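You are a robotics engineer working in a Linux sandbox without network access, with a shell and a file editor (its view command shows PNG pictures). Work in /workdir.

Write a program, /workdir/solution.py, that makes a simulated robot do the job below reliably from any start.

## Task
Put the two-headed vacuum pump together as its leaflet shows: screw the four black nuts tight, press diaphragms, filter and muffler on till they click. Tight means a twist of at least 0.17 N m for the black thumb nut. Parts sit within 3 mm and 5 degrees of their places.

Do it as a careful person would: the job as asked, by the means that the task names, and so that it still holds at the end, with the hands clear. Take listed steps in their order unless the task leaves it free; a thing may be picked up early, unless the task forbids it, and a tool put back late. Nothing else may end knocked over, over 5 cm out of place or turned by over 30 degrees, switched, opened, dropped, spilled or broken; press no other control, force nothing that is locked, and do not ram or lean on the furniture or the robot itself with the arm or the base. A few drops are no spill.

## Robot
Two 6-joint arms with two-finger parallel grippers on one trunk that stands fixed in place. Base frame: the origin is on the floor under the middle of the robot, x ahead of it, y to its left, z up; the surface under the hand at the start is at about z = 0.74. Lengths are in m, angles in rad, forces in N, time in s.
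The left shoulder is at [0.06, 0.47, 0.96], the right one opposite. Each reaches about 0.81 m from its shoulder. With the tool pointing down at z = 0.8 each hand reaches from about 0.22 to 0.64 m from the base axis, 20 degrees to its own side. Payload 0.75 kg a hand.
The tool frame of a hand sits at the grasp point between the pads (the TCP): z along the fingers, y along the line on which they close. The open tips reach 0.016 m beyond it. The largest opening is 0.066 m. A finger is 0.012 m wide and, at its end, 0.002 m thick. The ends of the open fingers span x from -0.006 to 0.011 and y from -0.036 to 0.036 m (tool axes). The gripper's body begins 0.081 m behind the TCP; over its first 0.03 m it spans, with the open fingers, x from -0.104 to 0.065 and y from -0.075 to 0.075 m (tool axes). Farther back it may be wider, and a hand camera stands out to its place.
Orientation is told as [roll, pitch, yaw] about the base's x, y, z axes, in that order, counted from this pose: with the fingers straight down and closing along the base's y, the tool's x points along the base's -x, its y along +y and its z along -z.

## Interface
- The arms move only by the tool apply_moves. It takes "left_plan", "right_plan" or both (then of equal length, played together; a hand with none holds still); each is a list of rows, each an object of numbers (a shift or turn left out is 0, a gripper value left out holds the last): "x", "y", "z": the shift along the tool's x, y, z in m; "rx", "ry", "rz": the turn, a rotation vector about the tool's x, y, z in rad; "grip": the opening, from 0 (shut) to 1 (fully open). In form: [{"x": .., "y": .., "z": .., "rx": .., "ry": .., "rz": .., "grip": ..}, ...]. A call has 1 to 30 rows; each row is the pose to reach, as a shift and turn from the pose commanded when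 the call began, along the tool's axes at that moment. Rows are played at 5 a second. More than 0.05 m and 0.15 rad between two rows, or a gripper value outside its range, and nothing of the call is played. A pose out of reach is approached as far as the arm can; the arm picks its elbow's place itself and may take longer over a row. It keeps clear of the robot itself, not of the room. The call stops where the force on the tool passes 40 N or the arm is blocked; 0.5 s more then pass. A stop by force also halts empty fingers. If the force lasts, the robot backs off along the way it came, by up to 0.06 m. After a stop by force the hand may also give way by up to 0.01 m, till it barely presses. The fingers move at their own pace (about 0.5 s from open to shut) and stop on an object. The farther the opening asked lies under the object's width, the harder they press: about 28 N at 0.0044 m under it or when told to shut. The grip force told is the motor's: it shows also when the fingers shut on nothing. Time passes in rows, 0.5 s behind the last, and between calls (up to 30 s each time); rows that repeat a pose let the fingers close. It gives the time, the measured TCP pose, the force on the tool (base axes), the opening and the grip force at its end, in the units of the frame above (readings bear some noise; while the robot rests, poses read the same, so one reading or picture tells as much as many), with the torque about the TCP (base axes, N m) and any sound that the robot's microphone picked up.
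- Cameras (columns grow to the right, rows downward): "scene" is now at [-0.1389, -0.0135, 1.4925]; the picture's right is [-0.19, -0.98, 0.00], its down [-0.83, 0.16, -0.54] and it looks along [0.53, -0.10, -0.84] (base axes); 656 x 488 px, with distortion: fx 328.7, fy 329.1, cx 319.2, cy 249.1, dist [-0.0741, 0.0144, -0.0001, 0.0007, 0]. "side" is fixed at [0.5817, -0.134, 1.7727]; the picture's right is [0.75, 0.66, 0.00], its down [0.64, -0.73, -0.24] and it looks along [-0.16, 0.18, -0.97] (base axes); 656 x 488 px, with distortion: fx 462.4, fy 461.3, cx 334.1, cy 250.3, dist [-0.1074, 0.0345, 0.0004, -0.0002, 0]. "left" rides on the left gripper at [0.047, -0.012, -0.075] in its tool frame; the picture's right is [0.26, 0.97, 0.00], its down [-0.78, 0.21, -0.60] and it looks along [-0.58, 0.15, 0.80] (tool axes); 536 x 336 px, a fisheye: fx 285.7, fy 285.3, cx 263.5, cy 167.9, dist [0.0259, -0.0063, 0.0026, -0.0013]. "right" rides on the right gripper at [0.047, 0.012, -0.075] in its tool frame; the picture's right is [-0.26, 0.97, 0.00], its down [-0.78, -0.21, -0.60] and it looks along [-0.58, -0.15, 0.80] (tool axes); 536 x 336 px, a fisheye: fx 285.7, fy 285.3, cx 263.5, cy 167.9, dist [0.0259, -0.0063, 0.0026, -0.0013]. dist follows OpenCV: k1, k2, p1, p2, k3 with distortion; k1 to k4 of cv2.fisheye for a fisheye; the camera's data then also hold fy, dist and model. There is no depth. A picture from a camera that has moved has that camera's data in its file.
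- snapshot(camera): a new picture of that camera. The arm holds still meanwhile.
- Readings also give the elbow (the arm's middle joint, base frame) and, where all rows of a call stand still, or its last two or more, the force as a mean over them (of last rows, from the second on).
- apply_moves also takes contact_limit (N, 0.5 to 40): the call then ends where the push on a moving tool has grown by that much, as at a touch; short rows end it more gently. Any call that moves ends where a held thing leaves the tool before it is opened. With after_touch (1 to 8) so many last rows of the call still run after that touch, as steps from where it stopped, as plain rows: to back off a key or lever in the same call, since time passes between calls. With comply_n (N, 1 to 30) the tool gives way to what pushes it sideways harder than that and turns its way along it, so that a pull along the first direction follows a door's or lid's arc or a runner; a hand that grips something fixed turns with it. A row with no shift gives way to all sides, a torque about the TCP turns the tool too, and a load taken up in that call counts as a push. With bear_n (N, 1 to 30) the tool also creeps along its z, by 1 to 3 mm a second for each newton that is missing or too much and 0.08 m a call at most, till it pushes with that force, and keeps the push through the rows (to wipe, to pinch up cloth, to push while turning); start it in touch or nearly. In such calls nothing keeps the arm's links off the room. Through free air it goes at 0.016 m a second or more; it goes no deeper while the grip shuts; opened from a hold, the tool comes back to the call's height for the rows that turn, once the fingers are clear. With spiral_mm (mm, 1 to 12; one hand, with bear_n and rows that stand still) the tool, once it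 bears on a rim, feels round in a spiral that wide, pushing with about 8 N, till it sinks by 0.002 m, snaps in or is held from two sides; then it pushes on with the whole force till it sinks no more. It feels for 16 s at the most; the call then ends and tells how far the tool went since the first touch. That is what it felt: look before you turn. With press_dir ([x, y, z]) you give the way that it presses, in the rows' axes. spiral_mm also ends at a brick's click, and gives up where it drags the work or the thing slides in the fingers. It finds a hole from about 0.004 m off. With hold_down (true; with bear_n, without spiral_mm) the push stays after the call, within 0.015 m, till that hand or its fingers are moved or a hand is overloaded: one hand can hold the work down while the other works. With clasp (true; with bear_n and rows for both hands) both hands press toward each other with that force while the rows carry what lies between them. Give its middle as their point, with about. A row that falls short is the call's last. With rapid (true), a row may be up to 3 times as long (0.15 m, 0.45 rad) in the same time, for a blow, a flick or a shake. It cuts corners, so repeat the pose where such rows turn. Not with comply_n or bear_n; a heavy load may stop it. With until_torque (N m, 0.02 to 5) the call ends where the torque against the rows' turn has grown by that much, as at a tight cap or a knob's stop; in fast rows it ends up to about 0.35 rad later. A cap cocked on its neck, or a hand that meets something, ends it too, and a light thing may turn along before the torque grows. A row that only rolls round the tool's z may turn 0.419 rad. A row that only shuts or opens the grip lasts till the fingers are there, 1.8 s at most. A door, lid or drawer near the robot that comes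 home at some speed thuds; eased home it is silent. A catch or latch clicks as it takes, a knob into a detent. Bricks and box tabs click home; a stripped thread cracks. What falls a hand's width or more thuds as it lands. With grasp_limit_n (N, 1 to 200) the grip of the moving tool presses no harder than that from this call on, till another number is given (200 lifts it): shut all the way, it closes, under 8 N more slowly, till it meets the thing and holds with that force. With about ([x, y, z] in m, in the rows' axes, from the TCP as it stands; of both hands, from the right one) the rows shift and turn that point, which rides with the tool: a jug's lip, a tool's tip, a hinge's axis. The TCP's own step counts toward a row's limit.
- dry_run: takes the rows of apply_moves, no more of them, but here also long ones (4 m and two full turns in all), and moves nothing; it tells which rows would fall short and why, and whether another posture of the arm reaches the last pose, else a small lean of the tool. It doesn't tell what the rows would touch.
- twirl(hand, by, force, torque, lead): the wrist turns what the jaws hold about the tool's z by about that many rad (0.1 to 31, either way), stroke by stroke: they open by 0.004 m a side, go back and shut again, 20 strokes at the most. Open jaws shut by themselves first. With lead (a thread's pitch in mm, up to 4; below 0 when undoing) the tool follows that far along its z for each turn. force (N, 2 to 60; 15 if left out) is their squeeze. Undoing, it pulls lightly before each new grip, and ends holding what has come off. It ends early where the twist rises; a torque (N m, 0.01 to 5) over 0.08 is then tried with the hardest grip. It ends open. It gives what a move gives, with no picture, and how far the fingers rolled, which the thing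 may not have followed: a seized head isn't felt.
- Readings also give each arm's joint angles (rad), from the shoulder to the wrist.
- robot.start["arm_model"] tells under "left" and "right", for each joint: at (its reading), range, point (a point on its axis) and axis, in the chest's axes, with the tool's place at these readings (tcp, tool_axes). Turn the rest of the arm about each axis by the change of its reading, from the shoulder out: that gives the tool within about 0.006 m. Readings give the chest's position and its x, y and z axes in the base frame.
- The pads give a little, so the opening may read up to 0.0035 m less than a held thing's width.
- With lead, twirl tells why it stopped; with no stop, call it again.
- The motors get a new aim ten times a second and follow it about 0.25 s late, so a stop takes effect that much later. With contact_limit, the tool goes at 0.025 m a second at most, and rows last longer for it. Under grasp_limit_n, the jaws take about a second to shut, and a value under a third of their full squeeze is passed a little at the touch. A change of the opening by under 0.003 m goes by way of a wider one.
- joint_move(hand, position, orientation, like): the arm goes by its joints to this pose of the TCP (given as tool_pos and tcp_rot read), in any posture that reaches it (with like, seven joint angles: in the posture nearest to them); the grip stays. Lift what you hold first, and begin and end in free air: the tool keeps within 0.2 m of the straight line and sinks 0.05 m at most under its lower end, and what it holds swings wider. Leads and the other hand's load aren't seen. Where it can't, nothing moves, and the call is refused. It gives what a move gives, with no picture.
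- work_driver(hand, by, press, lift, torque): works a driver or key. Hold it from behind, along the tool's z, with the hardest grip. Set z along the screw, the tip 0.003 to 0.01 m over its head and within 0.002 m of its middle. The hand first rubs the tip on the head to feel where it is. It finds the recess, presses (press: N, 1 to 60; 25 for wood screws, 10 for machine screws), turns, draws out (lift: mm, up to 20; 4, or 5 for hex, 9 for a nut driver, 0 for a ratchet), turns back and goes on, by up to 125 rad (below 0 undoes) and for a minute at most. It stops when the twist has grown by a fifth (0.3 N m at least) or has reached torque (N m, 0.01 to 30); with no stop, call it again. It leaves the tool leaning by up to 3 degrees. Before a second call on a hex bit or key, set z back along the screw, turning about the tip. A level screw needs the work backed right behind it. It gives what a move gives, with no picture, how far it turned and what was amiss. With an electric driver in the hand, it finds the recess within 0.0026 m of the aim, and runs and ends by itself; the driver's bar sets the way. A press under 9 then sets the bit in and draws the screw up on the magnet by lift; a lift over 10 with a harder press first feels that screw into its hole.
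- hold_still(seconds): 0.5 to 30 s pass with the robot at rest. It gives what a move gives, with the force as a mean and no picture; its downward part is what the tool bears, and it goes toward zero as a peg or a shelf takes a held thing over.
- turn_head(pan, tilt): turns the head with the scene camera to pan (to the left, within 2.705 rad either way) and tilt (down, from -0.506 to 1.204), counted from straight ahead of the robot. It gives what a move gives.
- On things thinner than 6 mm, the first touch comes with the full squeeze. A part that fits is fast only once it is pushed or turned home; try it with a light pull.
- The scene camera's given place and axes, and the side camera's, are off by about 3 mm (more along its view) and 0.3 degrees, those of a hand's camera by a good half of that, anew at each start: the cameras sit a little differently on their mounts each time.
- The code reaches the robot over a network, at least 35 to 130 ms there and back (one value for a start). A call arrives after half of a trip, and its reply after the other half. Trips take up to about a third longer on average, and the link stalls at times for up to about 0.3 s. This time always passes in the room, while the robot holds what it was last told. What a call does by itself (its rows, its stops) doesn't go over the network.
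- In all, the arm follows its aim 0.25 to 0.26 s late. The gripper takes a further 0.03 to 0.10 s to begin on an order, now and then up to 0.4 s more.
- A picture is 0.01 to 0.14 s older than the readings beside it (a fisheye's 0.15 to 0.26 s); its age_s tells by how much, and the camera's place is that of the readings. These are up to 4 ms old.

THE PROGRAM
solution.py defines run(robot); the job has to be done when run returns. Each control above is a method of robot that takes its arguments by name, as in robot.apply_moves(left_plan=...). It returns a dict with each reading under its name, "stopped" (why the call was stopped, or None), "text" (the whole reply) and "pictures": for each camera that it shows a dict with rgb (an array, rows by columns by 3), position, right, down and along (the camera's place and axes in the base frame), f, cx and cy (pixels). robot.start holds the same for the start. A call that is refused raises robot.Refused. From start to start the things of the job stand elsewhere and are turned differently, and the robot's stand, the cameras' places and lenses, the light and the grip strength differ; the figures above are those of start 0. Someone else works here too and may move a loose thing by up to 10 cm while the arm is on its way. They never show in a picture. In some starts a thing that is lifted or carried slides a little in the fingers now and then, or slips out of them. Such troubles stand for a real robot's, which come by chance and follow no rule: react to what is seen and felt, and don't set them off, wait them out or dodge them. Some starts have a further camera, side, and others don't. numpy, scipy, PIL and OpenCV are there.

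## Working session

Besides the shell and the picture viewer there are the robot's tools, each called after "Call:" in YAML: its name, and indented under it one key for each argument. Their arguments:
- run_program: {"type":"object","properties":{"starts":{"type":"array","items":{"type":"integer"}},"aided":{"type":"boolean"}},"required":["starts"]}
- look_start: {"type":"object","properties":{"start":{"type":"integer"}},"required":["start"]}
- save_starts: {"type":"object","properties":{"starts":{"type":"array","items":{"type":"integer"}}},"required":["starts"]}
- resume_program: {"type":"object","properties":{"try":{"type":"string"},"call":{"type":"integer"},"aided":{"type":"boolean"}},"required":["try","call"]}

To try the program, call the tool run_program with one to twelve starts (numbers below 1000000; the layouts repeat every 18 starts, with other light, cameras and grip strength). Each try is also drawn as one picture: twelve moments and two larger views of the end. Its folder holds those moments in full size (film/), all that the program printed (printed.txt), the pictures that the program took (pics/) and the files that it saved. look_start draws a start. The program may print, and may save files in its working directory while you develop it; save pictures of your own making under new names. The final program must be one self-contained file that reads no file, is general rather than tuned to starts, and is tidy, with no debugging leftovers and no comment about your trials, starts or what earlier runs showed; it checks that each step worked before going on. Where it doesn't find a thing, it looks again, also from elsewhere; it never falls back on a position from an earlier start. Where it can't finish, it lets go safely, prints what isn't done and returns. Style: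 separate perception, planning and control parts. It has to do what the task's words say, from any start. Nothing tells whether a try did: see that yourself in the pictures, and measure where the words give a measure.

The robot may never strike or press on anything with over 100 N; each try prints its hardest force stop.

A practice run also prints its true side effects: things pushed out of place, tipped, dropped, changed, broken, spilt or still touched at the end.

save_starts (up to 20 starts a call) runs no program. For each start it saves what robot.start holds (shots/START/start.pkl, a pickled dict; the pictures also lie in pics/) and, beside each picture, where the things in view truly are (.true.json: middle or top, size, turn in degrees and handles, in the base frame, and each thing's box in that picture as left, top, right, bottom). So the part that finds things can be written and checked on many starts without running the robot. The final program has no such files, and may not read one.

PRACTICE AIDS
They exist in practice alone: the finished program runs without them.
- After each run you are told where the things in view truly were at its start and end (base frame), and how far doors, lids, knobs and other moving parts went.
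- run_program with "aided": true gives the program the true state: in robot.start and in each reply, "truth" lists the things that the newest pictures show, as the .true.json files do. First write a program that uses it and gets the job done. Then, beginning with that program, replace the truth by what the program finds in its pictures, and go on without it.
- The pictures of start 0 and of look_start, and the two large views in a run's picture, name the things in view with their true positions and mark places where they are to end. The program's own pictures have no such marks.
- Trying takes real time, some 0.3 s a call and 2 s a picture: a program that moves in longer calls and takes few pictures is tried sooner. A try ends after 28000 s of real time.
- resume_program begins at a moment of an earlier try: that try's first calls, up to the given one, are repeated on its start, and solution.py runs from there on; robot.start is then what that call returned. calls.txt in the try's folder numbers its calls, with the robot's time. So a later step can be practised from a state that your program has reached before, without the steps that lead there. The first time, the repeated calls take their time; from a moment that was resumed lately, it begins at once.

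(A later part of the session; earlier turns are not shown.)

```bash
cd /workdir && cat src/a_geometry.py src/b_shapes.py src/c_parts.py
```

```text
"""Assembles the two-headed vacuum pump in the order of its leaflet.

The parts are found by fitting their shapes to the pictures. Every fine move is
measured in the hand's own camera, since the arm's readings are too coarse for it.
"""
import cv2
import numpy as np
from scipy.spatial.transform import Rotation


class Trouble(Exception):
    """A step did not work."""


# ======================================================================
# Geometry
# ======================================================================

MM = 0.001
UP, LEVEL = np.array([0.0, 0.0, 1.0]), np.array([1.0, 1.0, 0.0])
TOOL_DOWN = np.diag([-1.0, 1.0, -1.0])


def turn(vector):
    """The rotation matrix of a rotation vector."""
    return cv2.Rodrigues(np.array(vector, float))[0]


def turn_vector(matrix):
    return Rotation.from_matrix(matrix).as_rotvec()


def about_z(angle):
    return turn([0.0, 0.0, angle])


def unit(v):
    v = np.asarray(v, float)
    return v / np.maximum(np.linalg.norm(v, axis=-1, keepdims=True), 1e-12)


def wrap(angle, period=2 * np.pi):
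    return (angle + period / 2) % period - period / 2


def shortest_turn(a, b):
    """The least rotation that takes direction a to direction b."""
    axis = np.cross(a, b)
    return turn(unit(axis) * np.arctan2(np.linalg.norm(axis), a @ b))


class Pose:
    """A rigid frame: rotation R and position p."""

    def __init__(self, p=(0, 0, 0), R=None):
        self.p = np.array(p, float)
        self.R = np.eye(3) if R is None else np.array(R, float)

    def __matmul__(self, other):
        return Pose(self.p + self.R @ other.p, self.R @ other.R)

    def __call__(self, points):
        return np.asarray(points, float) @ self.R.T + self.p

    @property
    def inv(self):
        return Pose(-self.R.T @ self.p, self.R.T)

    @property
    def yaw(self):
        return np.arctan2(self.R[1, 0] - self.R[0, 1], self.R[0, 0] + self.R[1, 1])

    @property
    def lean(self):
        return np.arccos(np.clip(self.R[2, 2], -1, 1))

    def shifted(self, shift):
        return Pose(self.p + shift, self.R)

    def moved(self, step):
        """Shifted by step[:3] and turned about its origin by step[3:], in the parent's axes."""
        return Pose(self.p + step[:3], turn(step[3:]) @ self.R)

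    def step_to(self, other):
        return np.r_[other.p - self.p, turn_vector(other.R @ self.R.T)]

    def swung(self, centre, vector):
        R = turn(vector)
        return Pose(centre + R @ (self.p - centre), R @ self.R)


def level(p, yaw=0.0):
    return Pose(p, about_z(yaw))


def leaning(p, heading, tilt):
    """A tool at p that points down, and by tilt towards heading."""
    return Pose(p, about_z(heading) @ turn([0, -tilt, 0]) @ TOOL_DOWN)


def span(a, b):
    """How far two poses are apart, with the turn counted as a length."""
    step = a.step_to(b)
    return np.linalg.norm(step[:3]) + 0.15 * np.linalg.norm(step[3:])


def orthonormal(matrix):
    u, _, v = np.linalg.svd(matrix)
    return u @ v


class Lens:
    """Maps points in a camera's axes to pixels and back."""

    def __init__(self, picture):
        self.focal = np.array([picture["f"], picture.get("fy", picture["f"])])
        self.centre = np.array([picture["cx"], picture["cy"]])
        self.dist = np.array(picture.get("dist", np.zeros(5)), float)
        self.fisheye = picture.get("model") == "fisheye"
        self.matrix = np.array([[self.focal[0], 0, self.centre[0]], [0, self.focal[1], self.centre[1]], [0, 0, 1]])

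    def project(self, points):
        xy, z, k = points[..., :2], points[..., 2:], self.dist
        if self.fisheye:
            r = np.maximum(np.linalg.norm(xy, axis=-1, keepdims=True), 1e-9)
            a = np.minimum(np.arctan2(r, z), 1.5)
            s = a * a
            flat = xy / r * a * (1 + s * (k[0] + s * (k[1] + s * (k[2] + s * k[3]))))
        else:
            flat = np.clip(xy / np.maximum(z, 1e-6), -2, 2)
            x, y = flat[..., :1], flat[..., 1:]
            s = x * x + y * y
            skew = np.concatenate([2 * k[2] * x * y + k[3] * (s + 2 * x * x),
                                   2 * k[3] * x * y + k[2] * (s + 2 * y * y)], -1)
            flat = flat * (1 + s * (k[0] + s * (k[1] + s * k[4]))) + skew
        return flat * self.focal + self.centre

    def rays(self, pixels):
        pixels = np.asarray(pixels, float)
        undo = cv2.fisheye.undistortPoints if self.fisheye else cv2.undistortPoints
        flat = undo(np.ascontiguousarray(pixels).reshape(-1, 1, 2), self.matrix, self.dist).reshape(pixels.shape)
        return unit(np.concatenate([flat, np.ones_like(flat[..., :1])], -1))


def camera_pose(picture):
    return Pose(picture["position"], orthonormal(np.column_stack([picture[k] for k in ("right", "down", "along")])))


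# ======================================================================
# Shapes: the parts as boxes and cylinders
# ======================================================================

PAINT = {name: np.array(rgb, float) for name, rgb in dict(
    mat=(112, 162, 134), white=(240, 235, 225), red=(195, 55, 50), blue=(62, 98, 195), black=(58, 56, 56),
    metal=(175, 172, 170), brass=(165, 130, 50), sky=(70, 165, 235), orange=(220, 90, 60), hole=(28, 28, 28),
    grey=(100, 100, 102), steel=(150, 148, 146)).items()}
METAL_SIDE = np.array([80.0, 108.0, 98.0])
SIDE_SHADE = 0.6
THIN = 0.2


class Solid:
    """A box, or a cylinder along one axis. Sizes are given in mm. Marks are very thin solids."""

    def __init__(self, low, high, paint, axis=None, edges=True):
        low, high = np.array(low, float) * MM, np.array(high, float) * MM
        self.centre, self.half = (low + high) / 2, (high - low) / 2
        self.paint, self.axis, self.edges = paint, axis, edges
        self.order = [0, 1, 2] if axis is None else [(axis + 1) % 3, (axis + 2) % 3, axis]

    def outline(self, eye, spacing):
        """Points on the edges that may show from eye, and their tangents."""
        h = self.half[self.order]
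        flat = h < THIN * MM

        def along(length):
            n = int(np.clip(length / spacing, 3, 60))
            return (np.arange(n) + 0.5) / n

        points, tangents = [], []
        if self.axis is None:
            for a in np.flatnonzero(~flat):
                b, c = (a + 1) % 3, (a + 2) % 3
                for sb in ((0,) if flat[b] else (-1, 1)):
                    for sc in ((0,) if flat[c] else (-1, 1)):
                        s = along(2 * h[a])
                        line = np.zeros((len(s), 3))
                        line[:, a], line[:, b], line[:, c] = (2 * s - 1) * h[a], sb * h[b], sc * h[c]
                        points.append(line)
                        tangents.append(np.tile(np.eye(3)[a], (len(s), 1)))
        else:
            a = 2 * np.pi * along(max(2 * np.pi * h[0], 10 * spacing))
            for end in ((0,) if flat[2] else (-1, 1)):
                points.append(np.column_stack([h[0] * np.cos(a), h[0] * np.sin(a), 0 * a + end * h[2]]))
                tangents.append(np.column_stack([-np.sin(a), np.cos(a), 0 * a]))
            e = (eye - self.centre)[self.order]
            if not flat[2] and np.hypot(e[0], e[1]) > h[0] * 1.01:
                s = along(2 * h[2])
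                for side in (-1, 1):
                    a = np.arctan2(e[1], e[0]) + side * np.arccos(h[0] / np.hypot(e[0], e[1]))
                    points.append(np.column_stack([0 * s + h[0] * np.cos(a), 0 * s + h[0] * np.sin(a),
                                                   (2 * s - 1) * h[2]]))
                    tangents.append(np.tile(UP, (len(s), 1)))
        back = np.argsort(self.order)
        return np.vstack(points)[:, back] + self.centre, np.vstack(tangents)[:, back]

    def pierce(self, eye, rays):
        """Where the rays enter and leave, and the axis of the face they enter (3 for a curved one)."""
        o, h = (eye - self.centre)[self.order], self.half[self.order]
        d = rays[:, self.order]
        d = np.where(np.abs(d) < 1e-9, 1e-9, d)
        mid, span = -o / d, h / np.abs(d)
        enter, leave = mid - span, mid + span
        if self.axis is None:
            return enter.max(1), leave.min(1), enter.argmax(1)
        a = d[:, 0] ** 2 + d[:, 1] ** 2
        b = (d[:, 0] * o[0] + d[:, 1] * o[1]) / a
        square = b * b - (o[0] ** 2 + o[1] ** 2 - h[0] ** 2) / a
        root = np.sqrt(np.maximum(square, 0))
        out = np.where(square > 0, np.minimum(root - b, leave[:, 2]), -np.inf)
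        return np.maximum(-b - root, enter[:, 2]), out, np.where(enter[:, 2] > -b - root, self.axis, 3)

    def distance(self, points):
        """The signed distance of points from the surface."""
        h = self.half[self.order]
        d = (points - self.centre)[..., self.order]
        if self.axis is None:
            d = np.abs(d) - h
        else:
            d = np.stack([np.hypot(d[..., 0], d[..., 1]) - h[0], np.abs(d[..., 2]) - h[2]], -1)
        return np.linalg.norm(np.maximum(d, 0), axis=-1) + np.minimum(d.max(-1), 0)

    def colours(self):
        """The colour expected on the faces across x, y and z, and on a curved one."""
        top = PAINT[self.paint]
        side = METAL_SIDE if self.paint == "metal" else top * SIDE_SHADE
        return np.array([side, side, top, top * 0.85 if self.axis != 2 or self.paint == "steel" else side])


def box(x, y, z, paint, edges=True):
    return Solid((x[0], y[0], z[0]), (x[1], y[1], z[1]), paint, None, edges)


def post(x, y, radius, z, paint, edges=True):
    return Solid((x - radius, y - radius, z[0]), (x + radius, y + radius, z[1]), paint, 2, edges)


def disc(x, y, radius, z, paint):
    return post(x, y, radius, (z, z + THIN / 2), paint)


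def roller(y, z, radius, paint):
    return Solid((-radius, y[0], z - radius), (radius, y[1], z + radius), paint, 1)


class Shape:
    """A rigid set of solids. Its origin is the middle of its underside."""

    def __init__(self, solids):
        self.solids = list(solids)
        self.low = np.min([s.centre - s.half for s in self.solids], 0)
        self.high = np.max([s.centre + s.half for s in self.solids], 0)
        self.middle = (self.low + self.high) / 2
        self.radius = np.linalg.norm(self.high - self.low) / 2
        self.colours = np.array([s.colours() for s in self.solids])

    def outline(self, eye, spacing):
        pieces = [s.outline(eye, spacing) for s in self.solids if s.edges]
        return np.vstack([p for p, _ in pieces]), np.vstack([t for _, t in pieces])

    def cast(self, eye, rays, chord=0.0):
        """For each unit ray: the distance to the first hit (inf for none), the solid and the face."""
        depth, which, face = np.full(len(rays), np.inf), np.full(len(rays), -1), np.zeros(len(rays), int)
        for i, solid in enumerate(self.solids):
            enter, leave, side = solid.pierce(eye, rays)
            hit = (leave - enter > chord) & (enter > 0) & (enter < depth)
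            depth[hit], which[hit], face[hit] = enter[hit], i, side[hit]
        return depth, which, face

    def distance(self, points):
        return np.min([s.distance(points) for s in self.solids if s.half.min() > THIN * MM], 0)


# ======================================================================
# The parts of the pump and where they belong (mm; x ahead, y to the left)
# ======================================================================

TABLE = 0.74
BLOCK_Y, STUD_X, NIPPLE_Y = 70.2, 40.0, 16.1
PIPE_ENDS = (NIPPLE_Y - BLOCK_Y, BLOCK_Y - NIPPLE_Y)
BLOCK_TOP, PLATE_TOP, HEAD_TOP, STUD_TOP = 66.0, 76.0, 88.0, 100.0
THREAD, PITCH, TIGHT = 6 * MM, 1 * MM, 0.17


def drive_shape():
    solids = [box((-53.9, 53.9), (-105.2, 105.2), (0, 5.9), "black"), roller((-42.2, 42.2), 36.3, 27.8, "black")]
    for y, label in ((BLOCK_Y, "blue"), (-BLOCK_Y, "red")):
        solids += [box((-49.9, 49.9), (y - 28, y + 28), (5.9, 64.9), "metal"), disc(0, y, 22.9, 64.9, "steel"),
                   box((-50.0, -49.9), (y - 23.2, y + 23.2), (14.4, 50.9), label), disc(0, y, 3.9, 67.7, "steel")]
        solids += [post(x, y, 2.9, (64.9, 98.4), "steel") for x in (-STUD_X, STUD_X)]
    return Shape(solids)


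def plate_shape():
    return Shape([box((-50.1, 50.1), (-28.1, 28.1), (0, 9.6), "white"), disc(0, 0, 9.5, 9.6, "hole")]
                 + [disc(x, 0, 3.45, 9.6, "hole") for x in (-STUD_X, STUD_X)]
                 + [box((-11.8, 11.8), y, (9.6, 9.7), "orange") for y in ((14.2, 21.8), (-21.8, -14.2))])


def head_shape(paint, y):
    """y is the place of the brass nipple; the steel one stands opposite."""
    return Shape([box((-50, 50), (-28, 28), (0, 11.4), paint), post(0, y, 7.7, (11.4, 14.2), "brass"),
                  post(0, y, 4.8, (14.2, 23.4), "brass"), disc(0, y, 2.8, 25.0, "hole"),
                  post(0, -y, 3.0, (11.4, 19.0), "steel", False), disc(0, -y, 1.75, 19.9, "hole")]
                 + [disc(x, 0, 3.7, 11.4, "hole") for x in (-STUD_X, STUD_X)])


def pipe_shape():
    return Shape([roller(PIPE_ENDS, 17.1, 5.7, "sky")] + [post(0, y, 8.45, (0, 22.4), "grey") for y in PIPE_ENDS]
                 + [disc(0, y, 6.0, 25.6, "grey") for y in PIPE_ENDS])


def diaphragm_shape():
    return Shape([post(0, 0, 21.9, (0, 3.5), "black"), post(0, 0, 7.85, (3.5, 13.2), "black"),
                  disc(0, 0, 7.85, 13.2, "grey")])


def nut_shape():
    return Shape([post(0, 0, 8.0, (0, 5.3), "black", False), post(0, 0, 11.9, (5.3, 14.4), "black"),
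                  disc(0, 0, 3.15, 14.4, "hole")])


def filter_shape():
    return Shape([post(0, 0, 11.8, (0, 11.4), "blue"), post(0, 0, 11.4, (11.4, 35.8), "brass"),
                  post(0, 0, 11.9, (35.8, 38.5), "blue")])


class Hold:
    """A way to grip a part. Lengths are given in mm.

    width: between the pads. play: how much wider the fingers open. tips: how high over the part's underside their
    ends stay. at: the grip's middle, in the part's x and y. headings: those that the hand may have to the part,
    in degrees; their opposites serve as well.
    """

    def __init__(self, width, tips, headings=range(0, 180, 12), at=(0, 0), play=12.0):
        self.width, self.tips, self.at, self.opening = width * MM, tips * MM, np.r_[at, 0] * MM, (width + play) * MM
        self.headings = np.radians(np.r_[headings, np.add(headings, 180)])


class Kind:
    """A sort of part.

    tone, mark: the colour by which it is picked out, and the height of that colour's middle in mm.
    period: the turn after which it looks the same (0 for a round one).
    holds: the first is the one to fit it with; the others serve to fetch it from a tight place.
    tops: the spots (x, y, z in mm) on which the closed fingertips can push it down. weight is in N.
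    """

    def __init__(self, name, shape, count, tone, mark, period, holds=(), tops=(), weight=0.2):
        self.name, self.shape, self.count, self.tone, self.mark = name, shape, count, tone, mark * MM
        self.period, self.holds, self.weight = period, holds, weight
        self.touches = [Hold(0.0, z, at=(x, y), play=0.0) for x, y, z in tops]


ACROSS = Hold(56, 2.0, [0], play=10)
BY_RIM = [Hold(21, 3.0, [0], (0, y), 10) for y in (17.5, -17.5)]
BY_BLOCK = [Hold(56, 53.0, [0], (-36, y), 10) for y in (BLOCK_Y, -BLOCK_Y)]
BY_ELBOW = [Hold(16.9, 8.0, range(66, 115, 12), (0, y)) for y in PIPE_ENDS]
DRIVE = Kind("pump drive", drive_shape(), 1, "red", 32.6, 2 * np.pi, BY_BLOCK, weight=0.0)
DIAPHRAGM = Kind("pump diaphragm", diaphragm_shape(), 2, "dark", 2, 0, [Hold(15.7, 5.0, range(0, 180, 5), play=8)],
                 [(0, 0, 13.5)])
PLATE = Kind("valve plate", plate_shape(), 2, "light", 9, np.pi, [ACROSS] + BY_RIM, [(25, 0, 10), (-25, 0, 10)], 0.8)
BLUE_HEAD = Kind("blue pump head", head_shape("blue", NIPPLE_Y), 1, "blue", 7, 2 * np.pi,
                 [ACROSS, Hold(9.6, 15.5, at=(0, NIPPLE_Y))], [(25, 0, 12), (-25, 0, 12)], 1.3)
RED_HEAD = Kind("red pump head", head_shape("red", -NIPPLE_Y), 1, "red", 7, 2 * np.pi,
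                [ACROSS, Hold(9.6, 15.5, at=(0, -NIPPLE_Y))], [(25, 0, 12), (-25, 0, 12)], 1.3)
NUT = Kind("black thumb nut", nut_shape(), 4, "dark", 9, 0, [Hold(23.5, 3.5, play=10)])
PIPE = Kind("link pipe", pipe_shape(), 1, "sky", 17, np.pi, [Hold(11.4, 10.0, [90])] + BY_ELBOW,
            [(0, y, 26) for y in PIPE_ENDS])
FILTER = Kind("inlet filter", filter_shape(), 1, "blue", 38, 0, [Hold(23.0, 20.0)], [(0, 0, 39)])
MUFFLER = Kind("exhaust muffler", Shape([post(0, 0, 10.1, (0, 29.7), "red")]), 1, "red", 15, 0, [Hold(20.3, 13.0)],
               [(0, 0, 30)])
PARTS = (PLATE, BLUE_HEAD, RED_HEAD, PIPE, DIAPHRAGM, FILTER, MUFFLER, NUT)


class Seat:
    """A part's place on the drive. Lengths are given in mm.

    mouth: the height at which it first meets what guides it. way: whether it is laid, clicked or screwed on.
    """

    def __init__(self, name, kind, at, mouth, way="laid"):
        self.name, self.kind, self.way = name, kind, way
        self.pose, self.mouth = Pose(np.array(at) * MM), (mouth - at[2]) * MM


SEATS = (Seat("left diaphragm", DIAPHRAGM, (0, BLOCK_Y, 61.5), 68, "clicked"),
         Seat("right diaphragm", DIAPHRAGM, (0, -BLOCK_Y, 61.5), 68, "clicked"),
         Seat("right valve plate", PLATE, (0, -BLOCK_Y, BLOCK_TOP), STUD_TOP),
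         Seat("left valve plate", PLATE, (0, BLOCK_Y, BLOCK_TOP), STUD_TOP),
         Seat("red head", RED_HEAD, (0, -BLOCK_Y, PLATE_TOP), STUD_TOP),
         Seat("blue head", BLUE_HEAD, (0, BLOCK_Y, PLATE_TOP), STUD_TOP),
         Seat("far left nut", NUT, (STUD_X, BLOCK_Y, HEAD_TOP), STUD_TOP, "screwed"),
         Seat("near left nut", NUT, (-STUD_X, BLOCK_Y, HEAD_TOP), STUD_TOP, "screwed"),
         Seat("far right nut", NUT, (STUD_X, -BLOCK_Y, HEAD_TOP), STUD_TOP, "screwed"),
         Seat("near right nut", NUT, (-STUD_X, -BLOCK_Y, HEAD_TOP), STUD_TOP, "screwed"),
         Seat("link pipe", PIPE, (0, 0, HEAD_TOP), 96),
         Seat("inlet filter", FILTER, (0, BLOCK_Y + NIPPLE_Y, 90.2), 101, "clicked"),
         Seat("exhaust muffler", MUFFLER, (0, -BLOCK_Y - NIPPLE_Y, 90.2), 101, "clicked"))
```

```bash
cd /workdir && cat src/d_perception.py
```

```text
# ======================================================================
# Perception
# ======================================================================

GUESSED = np.array([8 * MM, 8 * MM, 0, 0, 0, 0.15])
LYING = np.array([2.5 * MM, 2.5 * MM, 0, 0, 0, 0.04])
STANDING = np.array([0.5 * MM, 0.5 * MM, 0, 0, 0, 0.003])
HELD = np.array([0.25 * MM, 0.25 * MM, 1.5 * MM, 0.007, 0.007, 0.015])
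JOSTLED = np.array([0.5 * MM, 0.5 * MM, 1.5 * MM, 0.03, 0.03, 0.015])
THREADED = np.array([0.05 * MM, 0.05 * MM, 0.7 * MM, 0, 0, 0])
PLACED = np.array([0.5 * MM, 0.5 * MM, 2.0 * MM, 0.01, 0.01, 0.005])
FITTED = np.array([0.15 * MM, 0.15 * MM, 0, 0, 0, 0.002])
WIDE, NARROW = (10, 6, 3, 2), (5, 3, 2)
FINGER_BLADE = np.array([[9, 0, 16.5], [-1, 0, 16.3], [9, 1.5, 16.3], [-20.5, 5, -43], [22, 5, -34.5],
                         [21, 24.5, -41.5], [-21, 22, -45], [-23, 9, -76], [-22, 22, -75]]) * MM
FINGER_KNUCKLE = np.array([[16.5, 5, -32.5], [18.5, 24, -34], [21, 5.5, -40], [25.5, 28.5, -42], [23.5, 6, -46.5],
                           [28, 26, -50.5], [17, 7, -69], [21, 24, -74], [-20, 7, -75], [-20, 22, -75]]) * MM
FINGER_EDGES = (((-2.4, 0.3, 11.7), (-15.6, 3.7, -27.3), (-1, 0, 0), 20),
                ((9.4, 2.3, 13.7), (15.4, 12.1, -13.5), (1, 0, 0), 16),
                ((1.0, 0.0, 16.2), (8.0, 0.2, 16.7), (0, 0, 1), 4))


def finger_mask(lens, mount, opening, size, margin):
    """The pixels of a hand's picture that its fingers cover."""
    mask = np.zeros(size, np.uint8)
    share = np.linspace(0, 1, 5)[:, None, None]
    for corners in (FINGER_BLADE, FINGER_KNUCKLE):
        i, j = np.triu_indices(len(corners), 1)
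        points = (corners[i] * share + corners[j] * (1 - share)).reshape(-1, 3) + [0, opening / 2, 0]
        for side in (1, -1):
            pixels = lens.project(mount.inv(points * [1, side, 1]))
            cv2.fillConvexPoly(mask, cv2.convexHull(np.round(pixels).astype(np.int32)), 1)
    return cv2.dilate(mask, cv2.getStructuringElement(cv2.MORPH_ELLIPSE, (2 * margin + 1,) * 2)) > 0


def sample(image, pixels):
    """The image's values at these pixels, interpolated."""
    shape = pixels.shape[:-1]
    flat = pixels.reshape(-1, 2).astype(np.float32)
    count = len(flat)
    flat = np.vstack([flat, np.zeros((-count % 1024, 2), np.float32)]).reshape(-1, 1024, 2)
    values = cv2.remap(image, flat, None, cv2.INTER_LINEAR, borderMode=cv2.BORDER_REPLICATE)
    return values.reshape(-1, *image.shape[2:])[:count].reshape(shape + image.shape[2:])


def find_mount(pictures, mount, opening):
    """Where a hand's camera truly sits on the tool, from the outline of the dark, open fingers in its pictures."""
    lens = Lens(pictures[0])
    points, along, outward = np.hstack([
        (np.linspace(a, b, n) * MM + [0, opening / 2, 0], [np.subtract(b, a)] * n, [out] * n) * np.array([1, side, 1])
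        for a, b, out, n in FINGER_EDGES for side in (1, -1)])
    images = [cv2.GaussianBlur(picture["rgb"].max(2).astype(np.float32), (0, 0), 0.8) for picture in pictures]
    for width, step, gap in ((7 * MM, 1 * MM, 3.0), (1 * MM, 0.2 * MM, 1.2)):
        pixels, ahead, outside = [lens.project(mount.inv(points + 1e-4 * unit(d))) for d in (0 * along, along, outward)]
        normal = unit(ahead - pixels)[:, ::-1] * [1, -1]
        normal *= gap * np.sign(np.sum((outside - pixels) * normal, 1, keepdims=True))
        shifts = grid(*[(width, step)] * 3)
        pixels = lens.project(mount.inv(points - shifts[:, None]))
        score = sum(np.clip(sample(image, pixels + normal) - sample(image, pixels - normal), 0, 70).sum(1)
                    for image in images)
        mount = mount.shifted(shifts[score.argmax()])
    return mount


TONES = ("mat", "dark", "red", "blue", "sky", "brass", "light")
CHROMA = np.array([[0.274, 0.397], [0.335, 0.347], [0.56, 0.23], [0.19, 0.32], [0.18, 0.37], [0.45, 0.39]])
MAT, DARK, LIGHT = map(TONES.index, ("mat", "dark", "light"))
KIN = np.array([TONES.index({"light": "dark", "sky": "blue"}.get(name, name)) for name in TONES])


def tones_of(rgb):
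    """Sorts balanced colours into the tones, by their shares of red and green and by their brightness."""
    total = rgb.sum(-1) + 1e-3
    tone = np.linalg.norm(rgb[..., None, :2] / total[..., None, None] - CHROMA, axis=-1).argmin(-1)
    tone[(tone == MAT) & (total < 210)] = DARK
    tone[(tone == DARK) & (total > 570)] = LIGHT
    return tone


class Body:
    """A frame with a pose in its parent (or in the room). spread is the covariance that the last fit left."""

    def __init__(self, pose, parent=None):
        self.pose, self.parent, self.spread = pose, parent, np.zeros((6, 6))

    @property
    def place(self):
        return self.pose if self.parent is None else self.parent.place @ self.pose

    @property
    def lineage(self):
        return [self] + (self.parent.lineage if self.parent else [])

    def pixel_motion(self, motion, points):
        """How pixels move with this body's three shifts and three turns, given how they move with its points."""
        axes = self.parent.place.R if self.parent else np.eye(3)
        return np.concatenate([motion @ axes, np.cross((points - self.place.p)[:, None], motion) @ axes], -1)


class Camera(Body):
    """A camera. Its gain makes the green mat in the given picture come out in the mat's own colour."""

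    def __init__(self, picture, pose, parent=None):
        super().__init__(pose, parent)
        rgb = picture["rgb"].reshape(-1, 3).astype(float)
        green = (rgb[:, 1] > 1.2 * rgb[:, 0]) & (rgb[:, 1] > 0.98 * rgb[:, 2]) & (rgb[:, 1] > 50)
        self.gain = PAINT["mat"] / np.median(rgb[green], 0) if green.mean() > 0.01 else np.ones(3)


class Item(Body):
    """A part. play is one sigma of each shift and turn (in the room's axes) by which a fit may move it.

    edges and support tell how many of its edge points were last in view, and the share confirmed.
    """

    def __init__(self, kind, pose, play=LYING):
        super().__init__(pose)
        self.kind, self.shape, self.play = kind, kind.shape, play
        self.edges, self.support = 0, 0.0

    def attach(self, parent, play):
        self.pose, self.parent, self.play = (parent.place.inv @ self.place if parent else self.place), parent, play

    def slack(self):
        """A square root of the covariance that its play amounts to; a round part doesn't turn about its axis."""
        root = np.kron(np.eye(2), self.parent.place.R.T if self.parent else np.eye(3)) * self.play
        if not self.kind.period:
            root[3:] -= np.outer(self.pose.R[:, 2], self.pose.R[:, 2]) @ root[3:]
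        return root


class View:
    """A picture, its camera, and the pixels that are blind."""

    def __init__(self, picture, camera, blind=None):
        self.rgb = picture["rgb"].astype(np.float32)
        self.smooth = cv2.GaussianBlur(self.rgb, (0, 0), 0.6)
        self.tones = tones_of(self.smooth * camera.gain)
        self.lens, self.camera = Lens(picture), camera
        self.clear = np.zeros(self.rgb.shape[:2], bool)
        self.clear[2:-2, 2:-2] = True
        if blind is not None:
            self.clear &= ~blind

    @property
    def eye(self):
        return self.camera.place.p

    def project(self, points):
        return self.lens.project(self.camera.place.inv(points))

    def rays(self, pixels):
        return self.lens.rays(pixels) @ self.camera.place.R.T

    def index(self, pixels):
        x, y = np.round(pixels[..., 0]).astype(int), np.round(pixels[..., 1]).astype(int)
        return np.clip(y, 0, self.clear.shape[0] - 1), np.clip(x, 0, self.clear.shape[1] - 1)

    def shows(self, pixels):
        return self.clear[self.index(pixels)]

    def on_plane(self, pixels, height):
        rays, eye = self.rays(pixels), self.eye
        return eye + rays * ((height - eye[2]) / np.minimum(rays[..., 2], -0.05))[..., None]


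def cast_scene(eye, items, rays, chord=0.0):
    """For rays from eye: the depth of the first hit, the item hit and the colour to expect."""
    depth, owner = np.full(len(rays), np.inf), np.full(len(rays), -1)
    colour = np.tile(PAINT["mat"], (len(rays), 1))
    for index, item in enumerate(items):
        pose = item.place
        towards = pose(item.shape.middle) - eye
        near = np.flatnonzero(towards @ towards - (rays @ towards) ** 2 < item.shape.radius ** 2)
        if len(near):
            d, which, face = item.shape.cast(pose.inv(eye), rays[near] @ pose.R, chord)
            first = d < depth[near]
            hit = near[first]
            depth[hit], owner[hit] = d[first], index
            colour[hit] = item.shape.colours[which[first], face[first]]
    return depth, owner, colour


class Edges:
    """The points on the items' edges that the view should show, and the change of colour across each.

    Edges between two black faces are left out: they hardly show.
    """

    def __init__(self, view, items, pitch=4.0):
        eye = view.eye
        points, tangents, owner = [np.zeros((0, 3))], [np.zeros((0, 3))], [np.zeros(0, int)]
        for index, item in enumerate(items):
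            pose = item.place
            spacing = pitch * np.linalg.norm(pose(item.shape.middle) - eye) / view.lens.focal[0]
            p, t = item.shape.outline(pose.inv(eye), spacing)
            points.append(pose(p))
            tangents.append(t @ pose.R.T)
            owner.append(np.full(len(p), index))
        points, tangents, owner = np.vstack(points), np.vstack(tangents), np.concatenate(owner)
        pixels = view.project(points)
        ahead = unit(points - eye) @ view.camera.place.R[:, 2] > 0.3
        keep = np.flatnonzero(view.shows(pixels) & ahead)
        reach = np.linalg.norm(points[keep] - eye, axis=1)
        keep = keep[cast_scene(eye, items, unit(points[keep] - eye), 0.05 * MM)[0] > reach - 0.6 * MM]
        self.view, self.points, self.owner, self.pixels = view, points[keep], owner[keep], pixels[keep]
        self.along = unit(view.project(self.points + tangents[keep] * 1e-4) - self.pixels)
        self.normal = self.along[:, ::-1] * [1, -1]
        self.change = np.zeros((len(keep), 3))
        if len(keep):
            beside = np.vstack([self.pixels + 1.2 * self.normal, self.pixels - 1.2 * self.normal])
            colour = cast_scene(eye, items, view.rays(beside))[2]
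            self.change = colour[:len(keep)] - colour[len(keep):]
            black = (colour.max(1) > PAINT["hole"].max()) & (colour.max(1) <= PAINT["black"].max())
            self.keep(~black.reshape(2, -1).all(0))

    def keep(self, chosen):
        for name in ("points", "owner", "pixels", "along", "normal", "change"):
            setattr(self, name, getattr(self, name)[chosen])

    def strength(self, gradient):
        """How well colour gradients (point, candidate, rgb) across the edges agree with the expected change."""
        size = np.linalg.norm(self.change, axis=1)[:, None]
        signed = np.einsum("nkc,nc->nk", gradient, unit(self.change))
        plain = np.linalg.norm(gradient, axis=-1)
        return np.where(size > 110, np.maximum(signed, 0), np.maximum(signed, 0.7 * plain))

    def match(self, width):
        """The offset along each normal to the likeliest edge in the picture, and its weight."""
        if not len(self.owner):
            return np.zeros(0), np.zeros(0)
        steps = np.arange(-width - 1.0, width + 1.01, 0.5)
        line = self.pixels[:, None] + steps[None, :, None] * self.normal[:, None]
        profile = sum(sample(self.view.smooth, line + s * self.along[:, None]) for s in (-1.0, 0.0, 1.0)) / 3
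        strength = self.strength(profile[:, 2:] - profile[:, :-2])
        left, mid, right, offsets = strength[:, :-2], strength[:, 1:-1], strength[:, 2:], steps[2:-2]
        peak = (mid >= left) & (mid > right) & (mid > 3.0) & self.view.shows(line[:, 2:-2])
        score = peak * np.sqrt(np.minimum(mid, 60)) * np.exp(-(offsets / width) ** 2)
        rows, best = np.arange(len(score)), score.argmax(1)
        left, mid, right = left[rows, best], mid[rows, best], right[rows, best]
        offset = offsets[best] + 0.25 * (left - right) / np.minimum(left - 2 * mid + right, -1e-6)
        found = score[rows, best] > 0
        return np.where(found, offset, 0.0), found * np.minimum(mid / 20, 1.0)

    def motion(self, items, bodies):
        """How each pixel moves as each body moves: (point, 2, body, 6)."""
        view = self.view
        slope = np.stack([view.project(self.points + d) - self.pixels for d in np.eye(3) * 1e-5], -1) / 1e-5
        result = np.zeros((len(self.owner), 2, len(bodies), 6))
        for index, body in enumerate(bodies):
            sign = (np.array([body in item.lineage for item in items], int) - (body in view.camera.lineage))[self.owner]
            own = sign != 0
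            result[own, :, index] = body.pixel_motion(slope[own], self.points[own]) * sign[own, None, None]
        return result


def fit(view, items, slacks, searches=(6, 3, 2)):
    """Adjusts bodies till the items' edges agree with the picture.

    slacks gives, for each body that may move, a square root of the covariance of its pose.
    searches: how many pixels to either side an edge is sought, round by round.
    """
    bodies, roots = list(slacks), np.array(list(slacks.values()))
    starts, state = [body.pose for body in bodies], np.zeros(6 * len(bodies))
    for search in searches:
        edges = Edges(view, items)
        offset, weight = edges.match(search)
        slope = np.einsum("nu,nubk->nbk", edges.normal, edges.motion(items, bodies))
        slope = np.einsum("nbk,bkj->nbj", slope, roots).reshape(len(offset), len(state))
        step = np.zeros(len(state))
        for width in np.geomspace(search * 0.7, max(0.5, search * 0.2), 5):
            w = weight / (1 + ((offset - slope @ step) / width) ** 2) ** 2
            spread = np.linalg.inv(slope.T @ (slope * w[:, None]) + np.eye(len(state)))
            step = spread @ (slope.T @ (w * offset) - state)
        state += step
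        for index, (body, root) in enumerate(zip(bodies, roots)):
            own = slice(6 * index, 6 * index + 6)
            body.pose, body.spread = starts[index].moved(root @ state[own]), root @ spread[own, own] @ root.T
    confirmed = (weight > 0.2) & (np.abs(offset - slope @ step) < 1.0)
    for index, item in enumerate(items):
        item.edges = int((edges.owner == index).sum())
        item.support = confirmed[edges.owner == index].mean() if item.edges else 0.0


def refit(view, items, item, steps):
    """Fits one part anew from each of these steps (in the room's axes); keeps a fit that is clearly better."""
    close = [other for other in items if np.linalg.norm(other.place.p - item.place.p) < 0.15]
    start, axes = item.pose, np.kron(np.eye(2), item.parent.place.R if item.parent else np.eye(3))
    fits = [(max(0.5, item.support + 0.1), start, item.support)]
    for step in steps:
        item.pose = start.moved(step @ axes)
        fit(view, close, {item: 2 * item.slack()}, (5, 3, 2))
        fits.append((item.support * (item.edges > 10) - 5 * np.linalg.norm(step[:3]), item.pose, item.support))
    _, item.pose, item.support = max(fits, key=lambda each: each[0])


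def scan(view, items, body, steps):
    """Tries these steps on a body and keeps the one with which the edges agree best."""
    edges = Edges(view, items, 6.0)
    moving = np.flatnonzero(np.abs(edges.motion(items, [body])).sum((1, 2, 3)) > 0)
    if len(moving) < 6:
        return
    edges.keep(moving[::max(1, len(moving) // 250)])
    pixels = edges.pixels[:, None] + np.einsum("nuk,sk->nsu", edges.motion(items, [body])[:, :, 0], steps)
    soft, across = cv2.GaussianBlur(view.rgb, (0, 0), 1.3), 1.5 * edges.normal[:, None]
    strength = edges.strength(sample(soft, pixels + across) - sample(soft, pixels - across))
    score = np.where(view.shows(pixels), np.sqrt(np.minimum(strength, 70)), 2.0).sum(0)
    body.pose = body.pose.moved(steps[score.argmax()])


def grid(*ranges):
    """All combinations of values; each range is (half its width, its step)."""
    axes = [np.arange(-round(width / step), round(width / step) + 1) * step for width, step in ranges]
    return np.stack(np.meshgrid(*axes, indexing="ij"), -1).reshape(-1, len(ranges))


def sweep_aim(view, items, body, angle):
    """Finds the aim of the camera that this body carries, when it may be off by this angle."""
    turns = grid((angle, 0.009), (angle, 0.009), (angle * 0.6, 0.035)) @ view.camera.place.R.T
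    scan(view, items, body, np.hstack([np.cross(view.eye - body.pose.p, turns), turns]))


class Likeness:
    """How far a picture bears out an item's colours.

    seen: the share of it, and of the pixels round it, that should show. inside: how well it has its colours there.
    around: the share of the pixels round it that don't have its tone. ground: the share of them that show the mat.
    """

    def __init__(self, view, item, items):
        self.seen = self.inside = self.around = self.ground = 0.0
        shape, eye, size = item.shape, view.eye, np.array(view.clear.shape[::-1])
        if unit(item.place(shape.middle) - eye) @ view.camera.place.R[:, 2] < 0.5:
            return
        corners = view.project(item.place(shape.middle + grid(*[(1, 1)] * 3) * (shape.high - shape.low) / 2))
        low, high = np.maximum(corners.min(0), -80), np.minimum(corners.max(0), size + 80)
        if np.any(high <= low):
            return
        step = int(np.sqrt(np.prod(high - low) / 2500)) + 1
        lattice = np.stack(np.meshgrid(*[np.arange(int(a) - 4 * step, b + 4 * step, step) for a, b in zip(low, high)]))
        pixels = lattice.reshape(2, -1).T
        rays = view.rays(pixels)
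        depth, _, colour = cast_scene(eye, [item], rays)
        free = view.shows(pixels) & (cast_scene(eye, [i for i in items if i is not item], rays)[0] >= depth)
        own = np.isfinite(depth)
        near, far = [cv2.dilate(own.reshape(lattice.shape[1:]).astype(np.uint8), np.ones((n, n))).ravel() > 0
                     for n in (3, 7)]
        if np.sum(own & free) * step ** 2 >= 25:
            found, expected, ring = KIN[view.tones[view.index(pixels)]], KIN[tones_of(colour)], far & ~near
            self.seen = np.mean(free[own | ring])
            self.inside = np.mean(np.where(found == expected, 1.0, 0.4 * (found != MAT))[own & free])
            beside = np.append(found[ring & free], MAT)
            self.around, self.ground = np.mean(beside != KIN[TONES.index(item.kind.tone)]), np.mean(beside == MAT)

    @property
    def merit(self):
        return self.inside * self.around


def patches(view, chosen, height):
    """The patches of the chosen pixels, laid out at a height: (middle, length, heading) of each."""
    mask = cv2.morphologyEx(chosen.astype(np.uint8), cv2.MORPH_OPEN, np.ones((2, 2)))
    contours, tree = cv2.findContours(mask, cv2.RETR_CCOMP, cv2.CHAIN_APPROX_NONE)
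    found = []
    for number, contour in enumerate(contours):
        if len(contour) > 7 and tree[0, number, 3] < 0:
            middle, sides, angle = cv2.minAreaRect(view.on_plane(contour[:, 0] - 0.5, height)[:, :2].astype(np.float32))
            found.append((np.array(middle), max(sides), np.radians(angle + 90 * (sides[1] > sides[0]))))
    return found


def unexplained(view, items):
    """The pixels that show neither the mat nor a known item."""
    strange, covered = (view.tones != MAT) & view.clear, np.zeros(view.clear.shape, np.uint8)
    rows, columns = np.nonzero(strange)
    if len(rows):
        covered[rows, columns] = cast_scene(view.eye, items, view.rays(np.column_stack([columns, rows])))[1] >= 0
    return strange & ~cv2.dilate(covered, np.ones((5, 5))).astype(bool)


def guesses(view, kind, strange):
    """Poses at which a part of this kind may be lying."""
    def toned(name):
        return patches(view, strange & (view.tones == TONES.index(name)), TABLE + kind.mark)

    if kind is DRIVE:
        reds, blues = [[middle for middle, length, _ in toned(name) if 0.02 < length < 0.1] for name in ("red", "blue")]
        return [level([*(red + blue) / 2, TABLE], np.arctan2(red[0] - blue[0], blue[1] - red[1])) @ Pose([0.05, 0, 0])
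                for red in reds for blue in blues if abs(np.linalg.norm(red - blue) - 2 * BLOCK_Y * MM) < 0.02]
    deep, wide, height = kind.shape.high - kind.shape.low
    size, across = max(deep, wide), np.pi / 2 * (wide > deep)
    found = toned(kind.tone) + patches(view, strange, TABLE + min(kind.mark, height / 2))
    return [level([*middle, TABLE], heading + across + extra) for middle, length, heading in found
            for extra in ((0, np.pi) if kind.period > np.pi else (0,))
            if 0.45 * size < length < 1.25 * size + 2.5 * height]


def detect(view, kind, poses, items):
    """The part of this kind that the picture shows best near one of these poses, or None."""
    best, best_merit = None, 0.0
    for pose in poses:
        item = Item(kind, pose, GUESSED)
        close = [other for other in items if np.linalg.norm(other.place.p - pose.p) < 0.3]
        if Likeness(view, item, close).merit < 0.45:
            continue
        fit(view, close + [item], {item: item.slack()}, (5, 3, 2, 2))
        like = Likeness(view, item, close)
        merit = like.merit + 0.2 * item.support
        plain = like.seen > 0.7 and like.inside > 0.62 and like.around > 0.8 and like.ground > 0.45
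        if plain and item.support > 0.6 and merit > best_merit:
            best, best_merit = item, merit
    return best


class Bench:
    """What is known of the parts, kept up from picture to picture. The drive is the landmark for all else."""

    def __init__(self):
        self.items, self.drive, self.origin = [], None, None
        self.overview, self.open_ground = None, None

    def others(self, item):
        return [other for other in self.items if other is not item]

    def loose(self, kinds=PARTS):
        return [item for item in self.items if item.kind in kinds and item.parent is None]

    def missing(self, doubtful=()):
        counted = [item.kind for item in self.items if item not in doubtful]
        return [kind for kind in (DRIVE,) + PARTS if counted.count(kind) < kind.count]

    def backing(self):
        """The share of the edges of the drive, and of what is fitted to it, that the last picture confirmed."""
        pump = [item for item in self.items if self.drive in item.lineage]
        return (sum(item.support * item.edges for item in pump) + 30) / (sum(item.edges for item in pump) + 40)

    @property
    def astray(self):
        return self.backing() < 0.45 and self.drive.parent is None

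    def track(self, view, carrier, root, searches):
        """Fits the parts and the camera's carrier to a picture; root is the slack of that carrier.

        Where the pump is poorly borne out, a wider search is tried as well, and the better fit is kept.
        """
        before, results = {body: body.pose for body in self.items + [carrier]}, []
        for slack, widths in ((root, searches), (2 * root, WIDE)):
            for body, pose in before.items():
                body.pose = pose
            fit(view, self.items, {carrier: slack, **{item: item.slack() for item in self.items}}, widths)
            results.append((self.backing() - 0.05 * len(results), {body: dict(vars(body)) for body in before}))
            if self.backing() > 0.6:
                break
        for body, state in max(results, key=lambda result: result[0])[1].items():
            vars(body).update(state)
        for item in self.items:
            if item.support < 0.45 or item.edges < 10:
                item.pose = before[item]

    def seek_drive(self, view, reach, angle):
        """Seeks the drive this far round its known place, and keeps a place that the picture bears out clearly."""
        drive, before, backing = self.drive, self.drive.pose, self.backing()
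        for share in (1.0, 0.3):
            steps = grid(*[(share * reach, share * reach / 12)] * 2, (share * angle, share * angle / 6))
            scan(view, self.items, drive, np.insert(steps, [2, 2, 2], 0.0, 1))
        fit(view, self.items, {drive: np.diag(GUESSED)})
        if self.backing() < max(0.6, backing + 0.2):
            drive.pose = before
            fit(view, self.items, {drive: np.zeros((6, 6))}, (2,))

    def review(self, view):
        """Forgets the loose parts that the picture shows to be gone; looks for missing ones, and anew for doubtful ones."""
        for item in self.loose():
            if item.support < 0.7:
                like = Likeness(view, item, self.items)
                if like.seen > 0.75 and (like.inside < 0.5 or max(like.around, item.support) < 0.4):
                    self.items.remove(item)
        doubtful = [item for item in self.loose() if item.edges > 15 and item.support < 0.45]
        strange = None
        for kind in self.missing(doubtful):
            while kind in self.missing(doubtful) and (self.drive or kind is DRIVE):
                known = [item for item in self.items if item not in doubtful]
                strange = unexplained(view, known) if strange is None else strange
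                item = detect(view, kind, list(filter(self.within, guesses(view, kind, strange))), known)
                if item is None:
                    break
                self.add(item, doubtful)
                strange = None

    def add(self, item, doubtful):
        """Takes in a newly found part, in the stead of doubtful ones that lie in its place or are one too many."""
        item.play = STANDING if item.kind is DRIVE else LYING
        if item.kind is DRIVE:
            self.drive, self.origin = item, item.pose
        self.items.append(item)
        for other in sorted(set(doubtful) & set(self.items), key=lambda other: span(other.place, item.place)):
            overlap = item.shape.distance(item.place.inv(other.place.p + MM * UP)) < 5 * MM
            if overlap or sum(each.kind is other.kind for each in self.items) > other.kind.count:
                self.items.remove(other)

    def within(self, pose):
        """Whether a place belongs to this kit's part of the bench."""
        return 0.2 < pose.p[0] < 0.9 and abs(pose.p[1] - (self.drive.pose.p[1] if self.drive else 0.0)) < 0.44

    def map_ground(self, view):
        """Keeps, from a picture of the whole bench, where nothing but the mat and the known parts are."""
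        other = cv2.morphologyEx(unexplained(view, self.items).astype(np.uint8), cv2.MORPH_OPEN, np.ones((2, 2)))
        self.overview, self.open_ground = view, view.clear & (other == 0)

    def on_mat(self, points):
        return self.open_ground[self.overview.index(self.overview.project(points))].all(-1)
```

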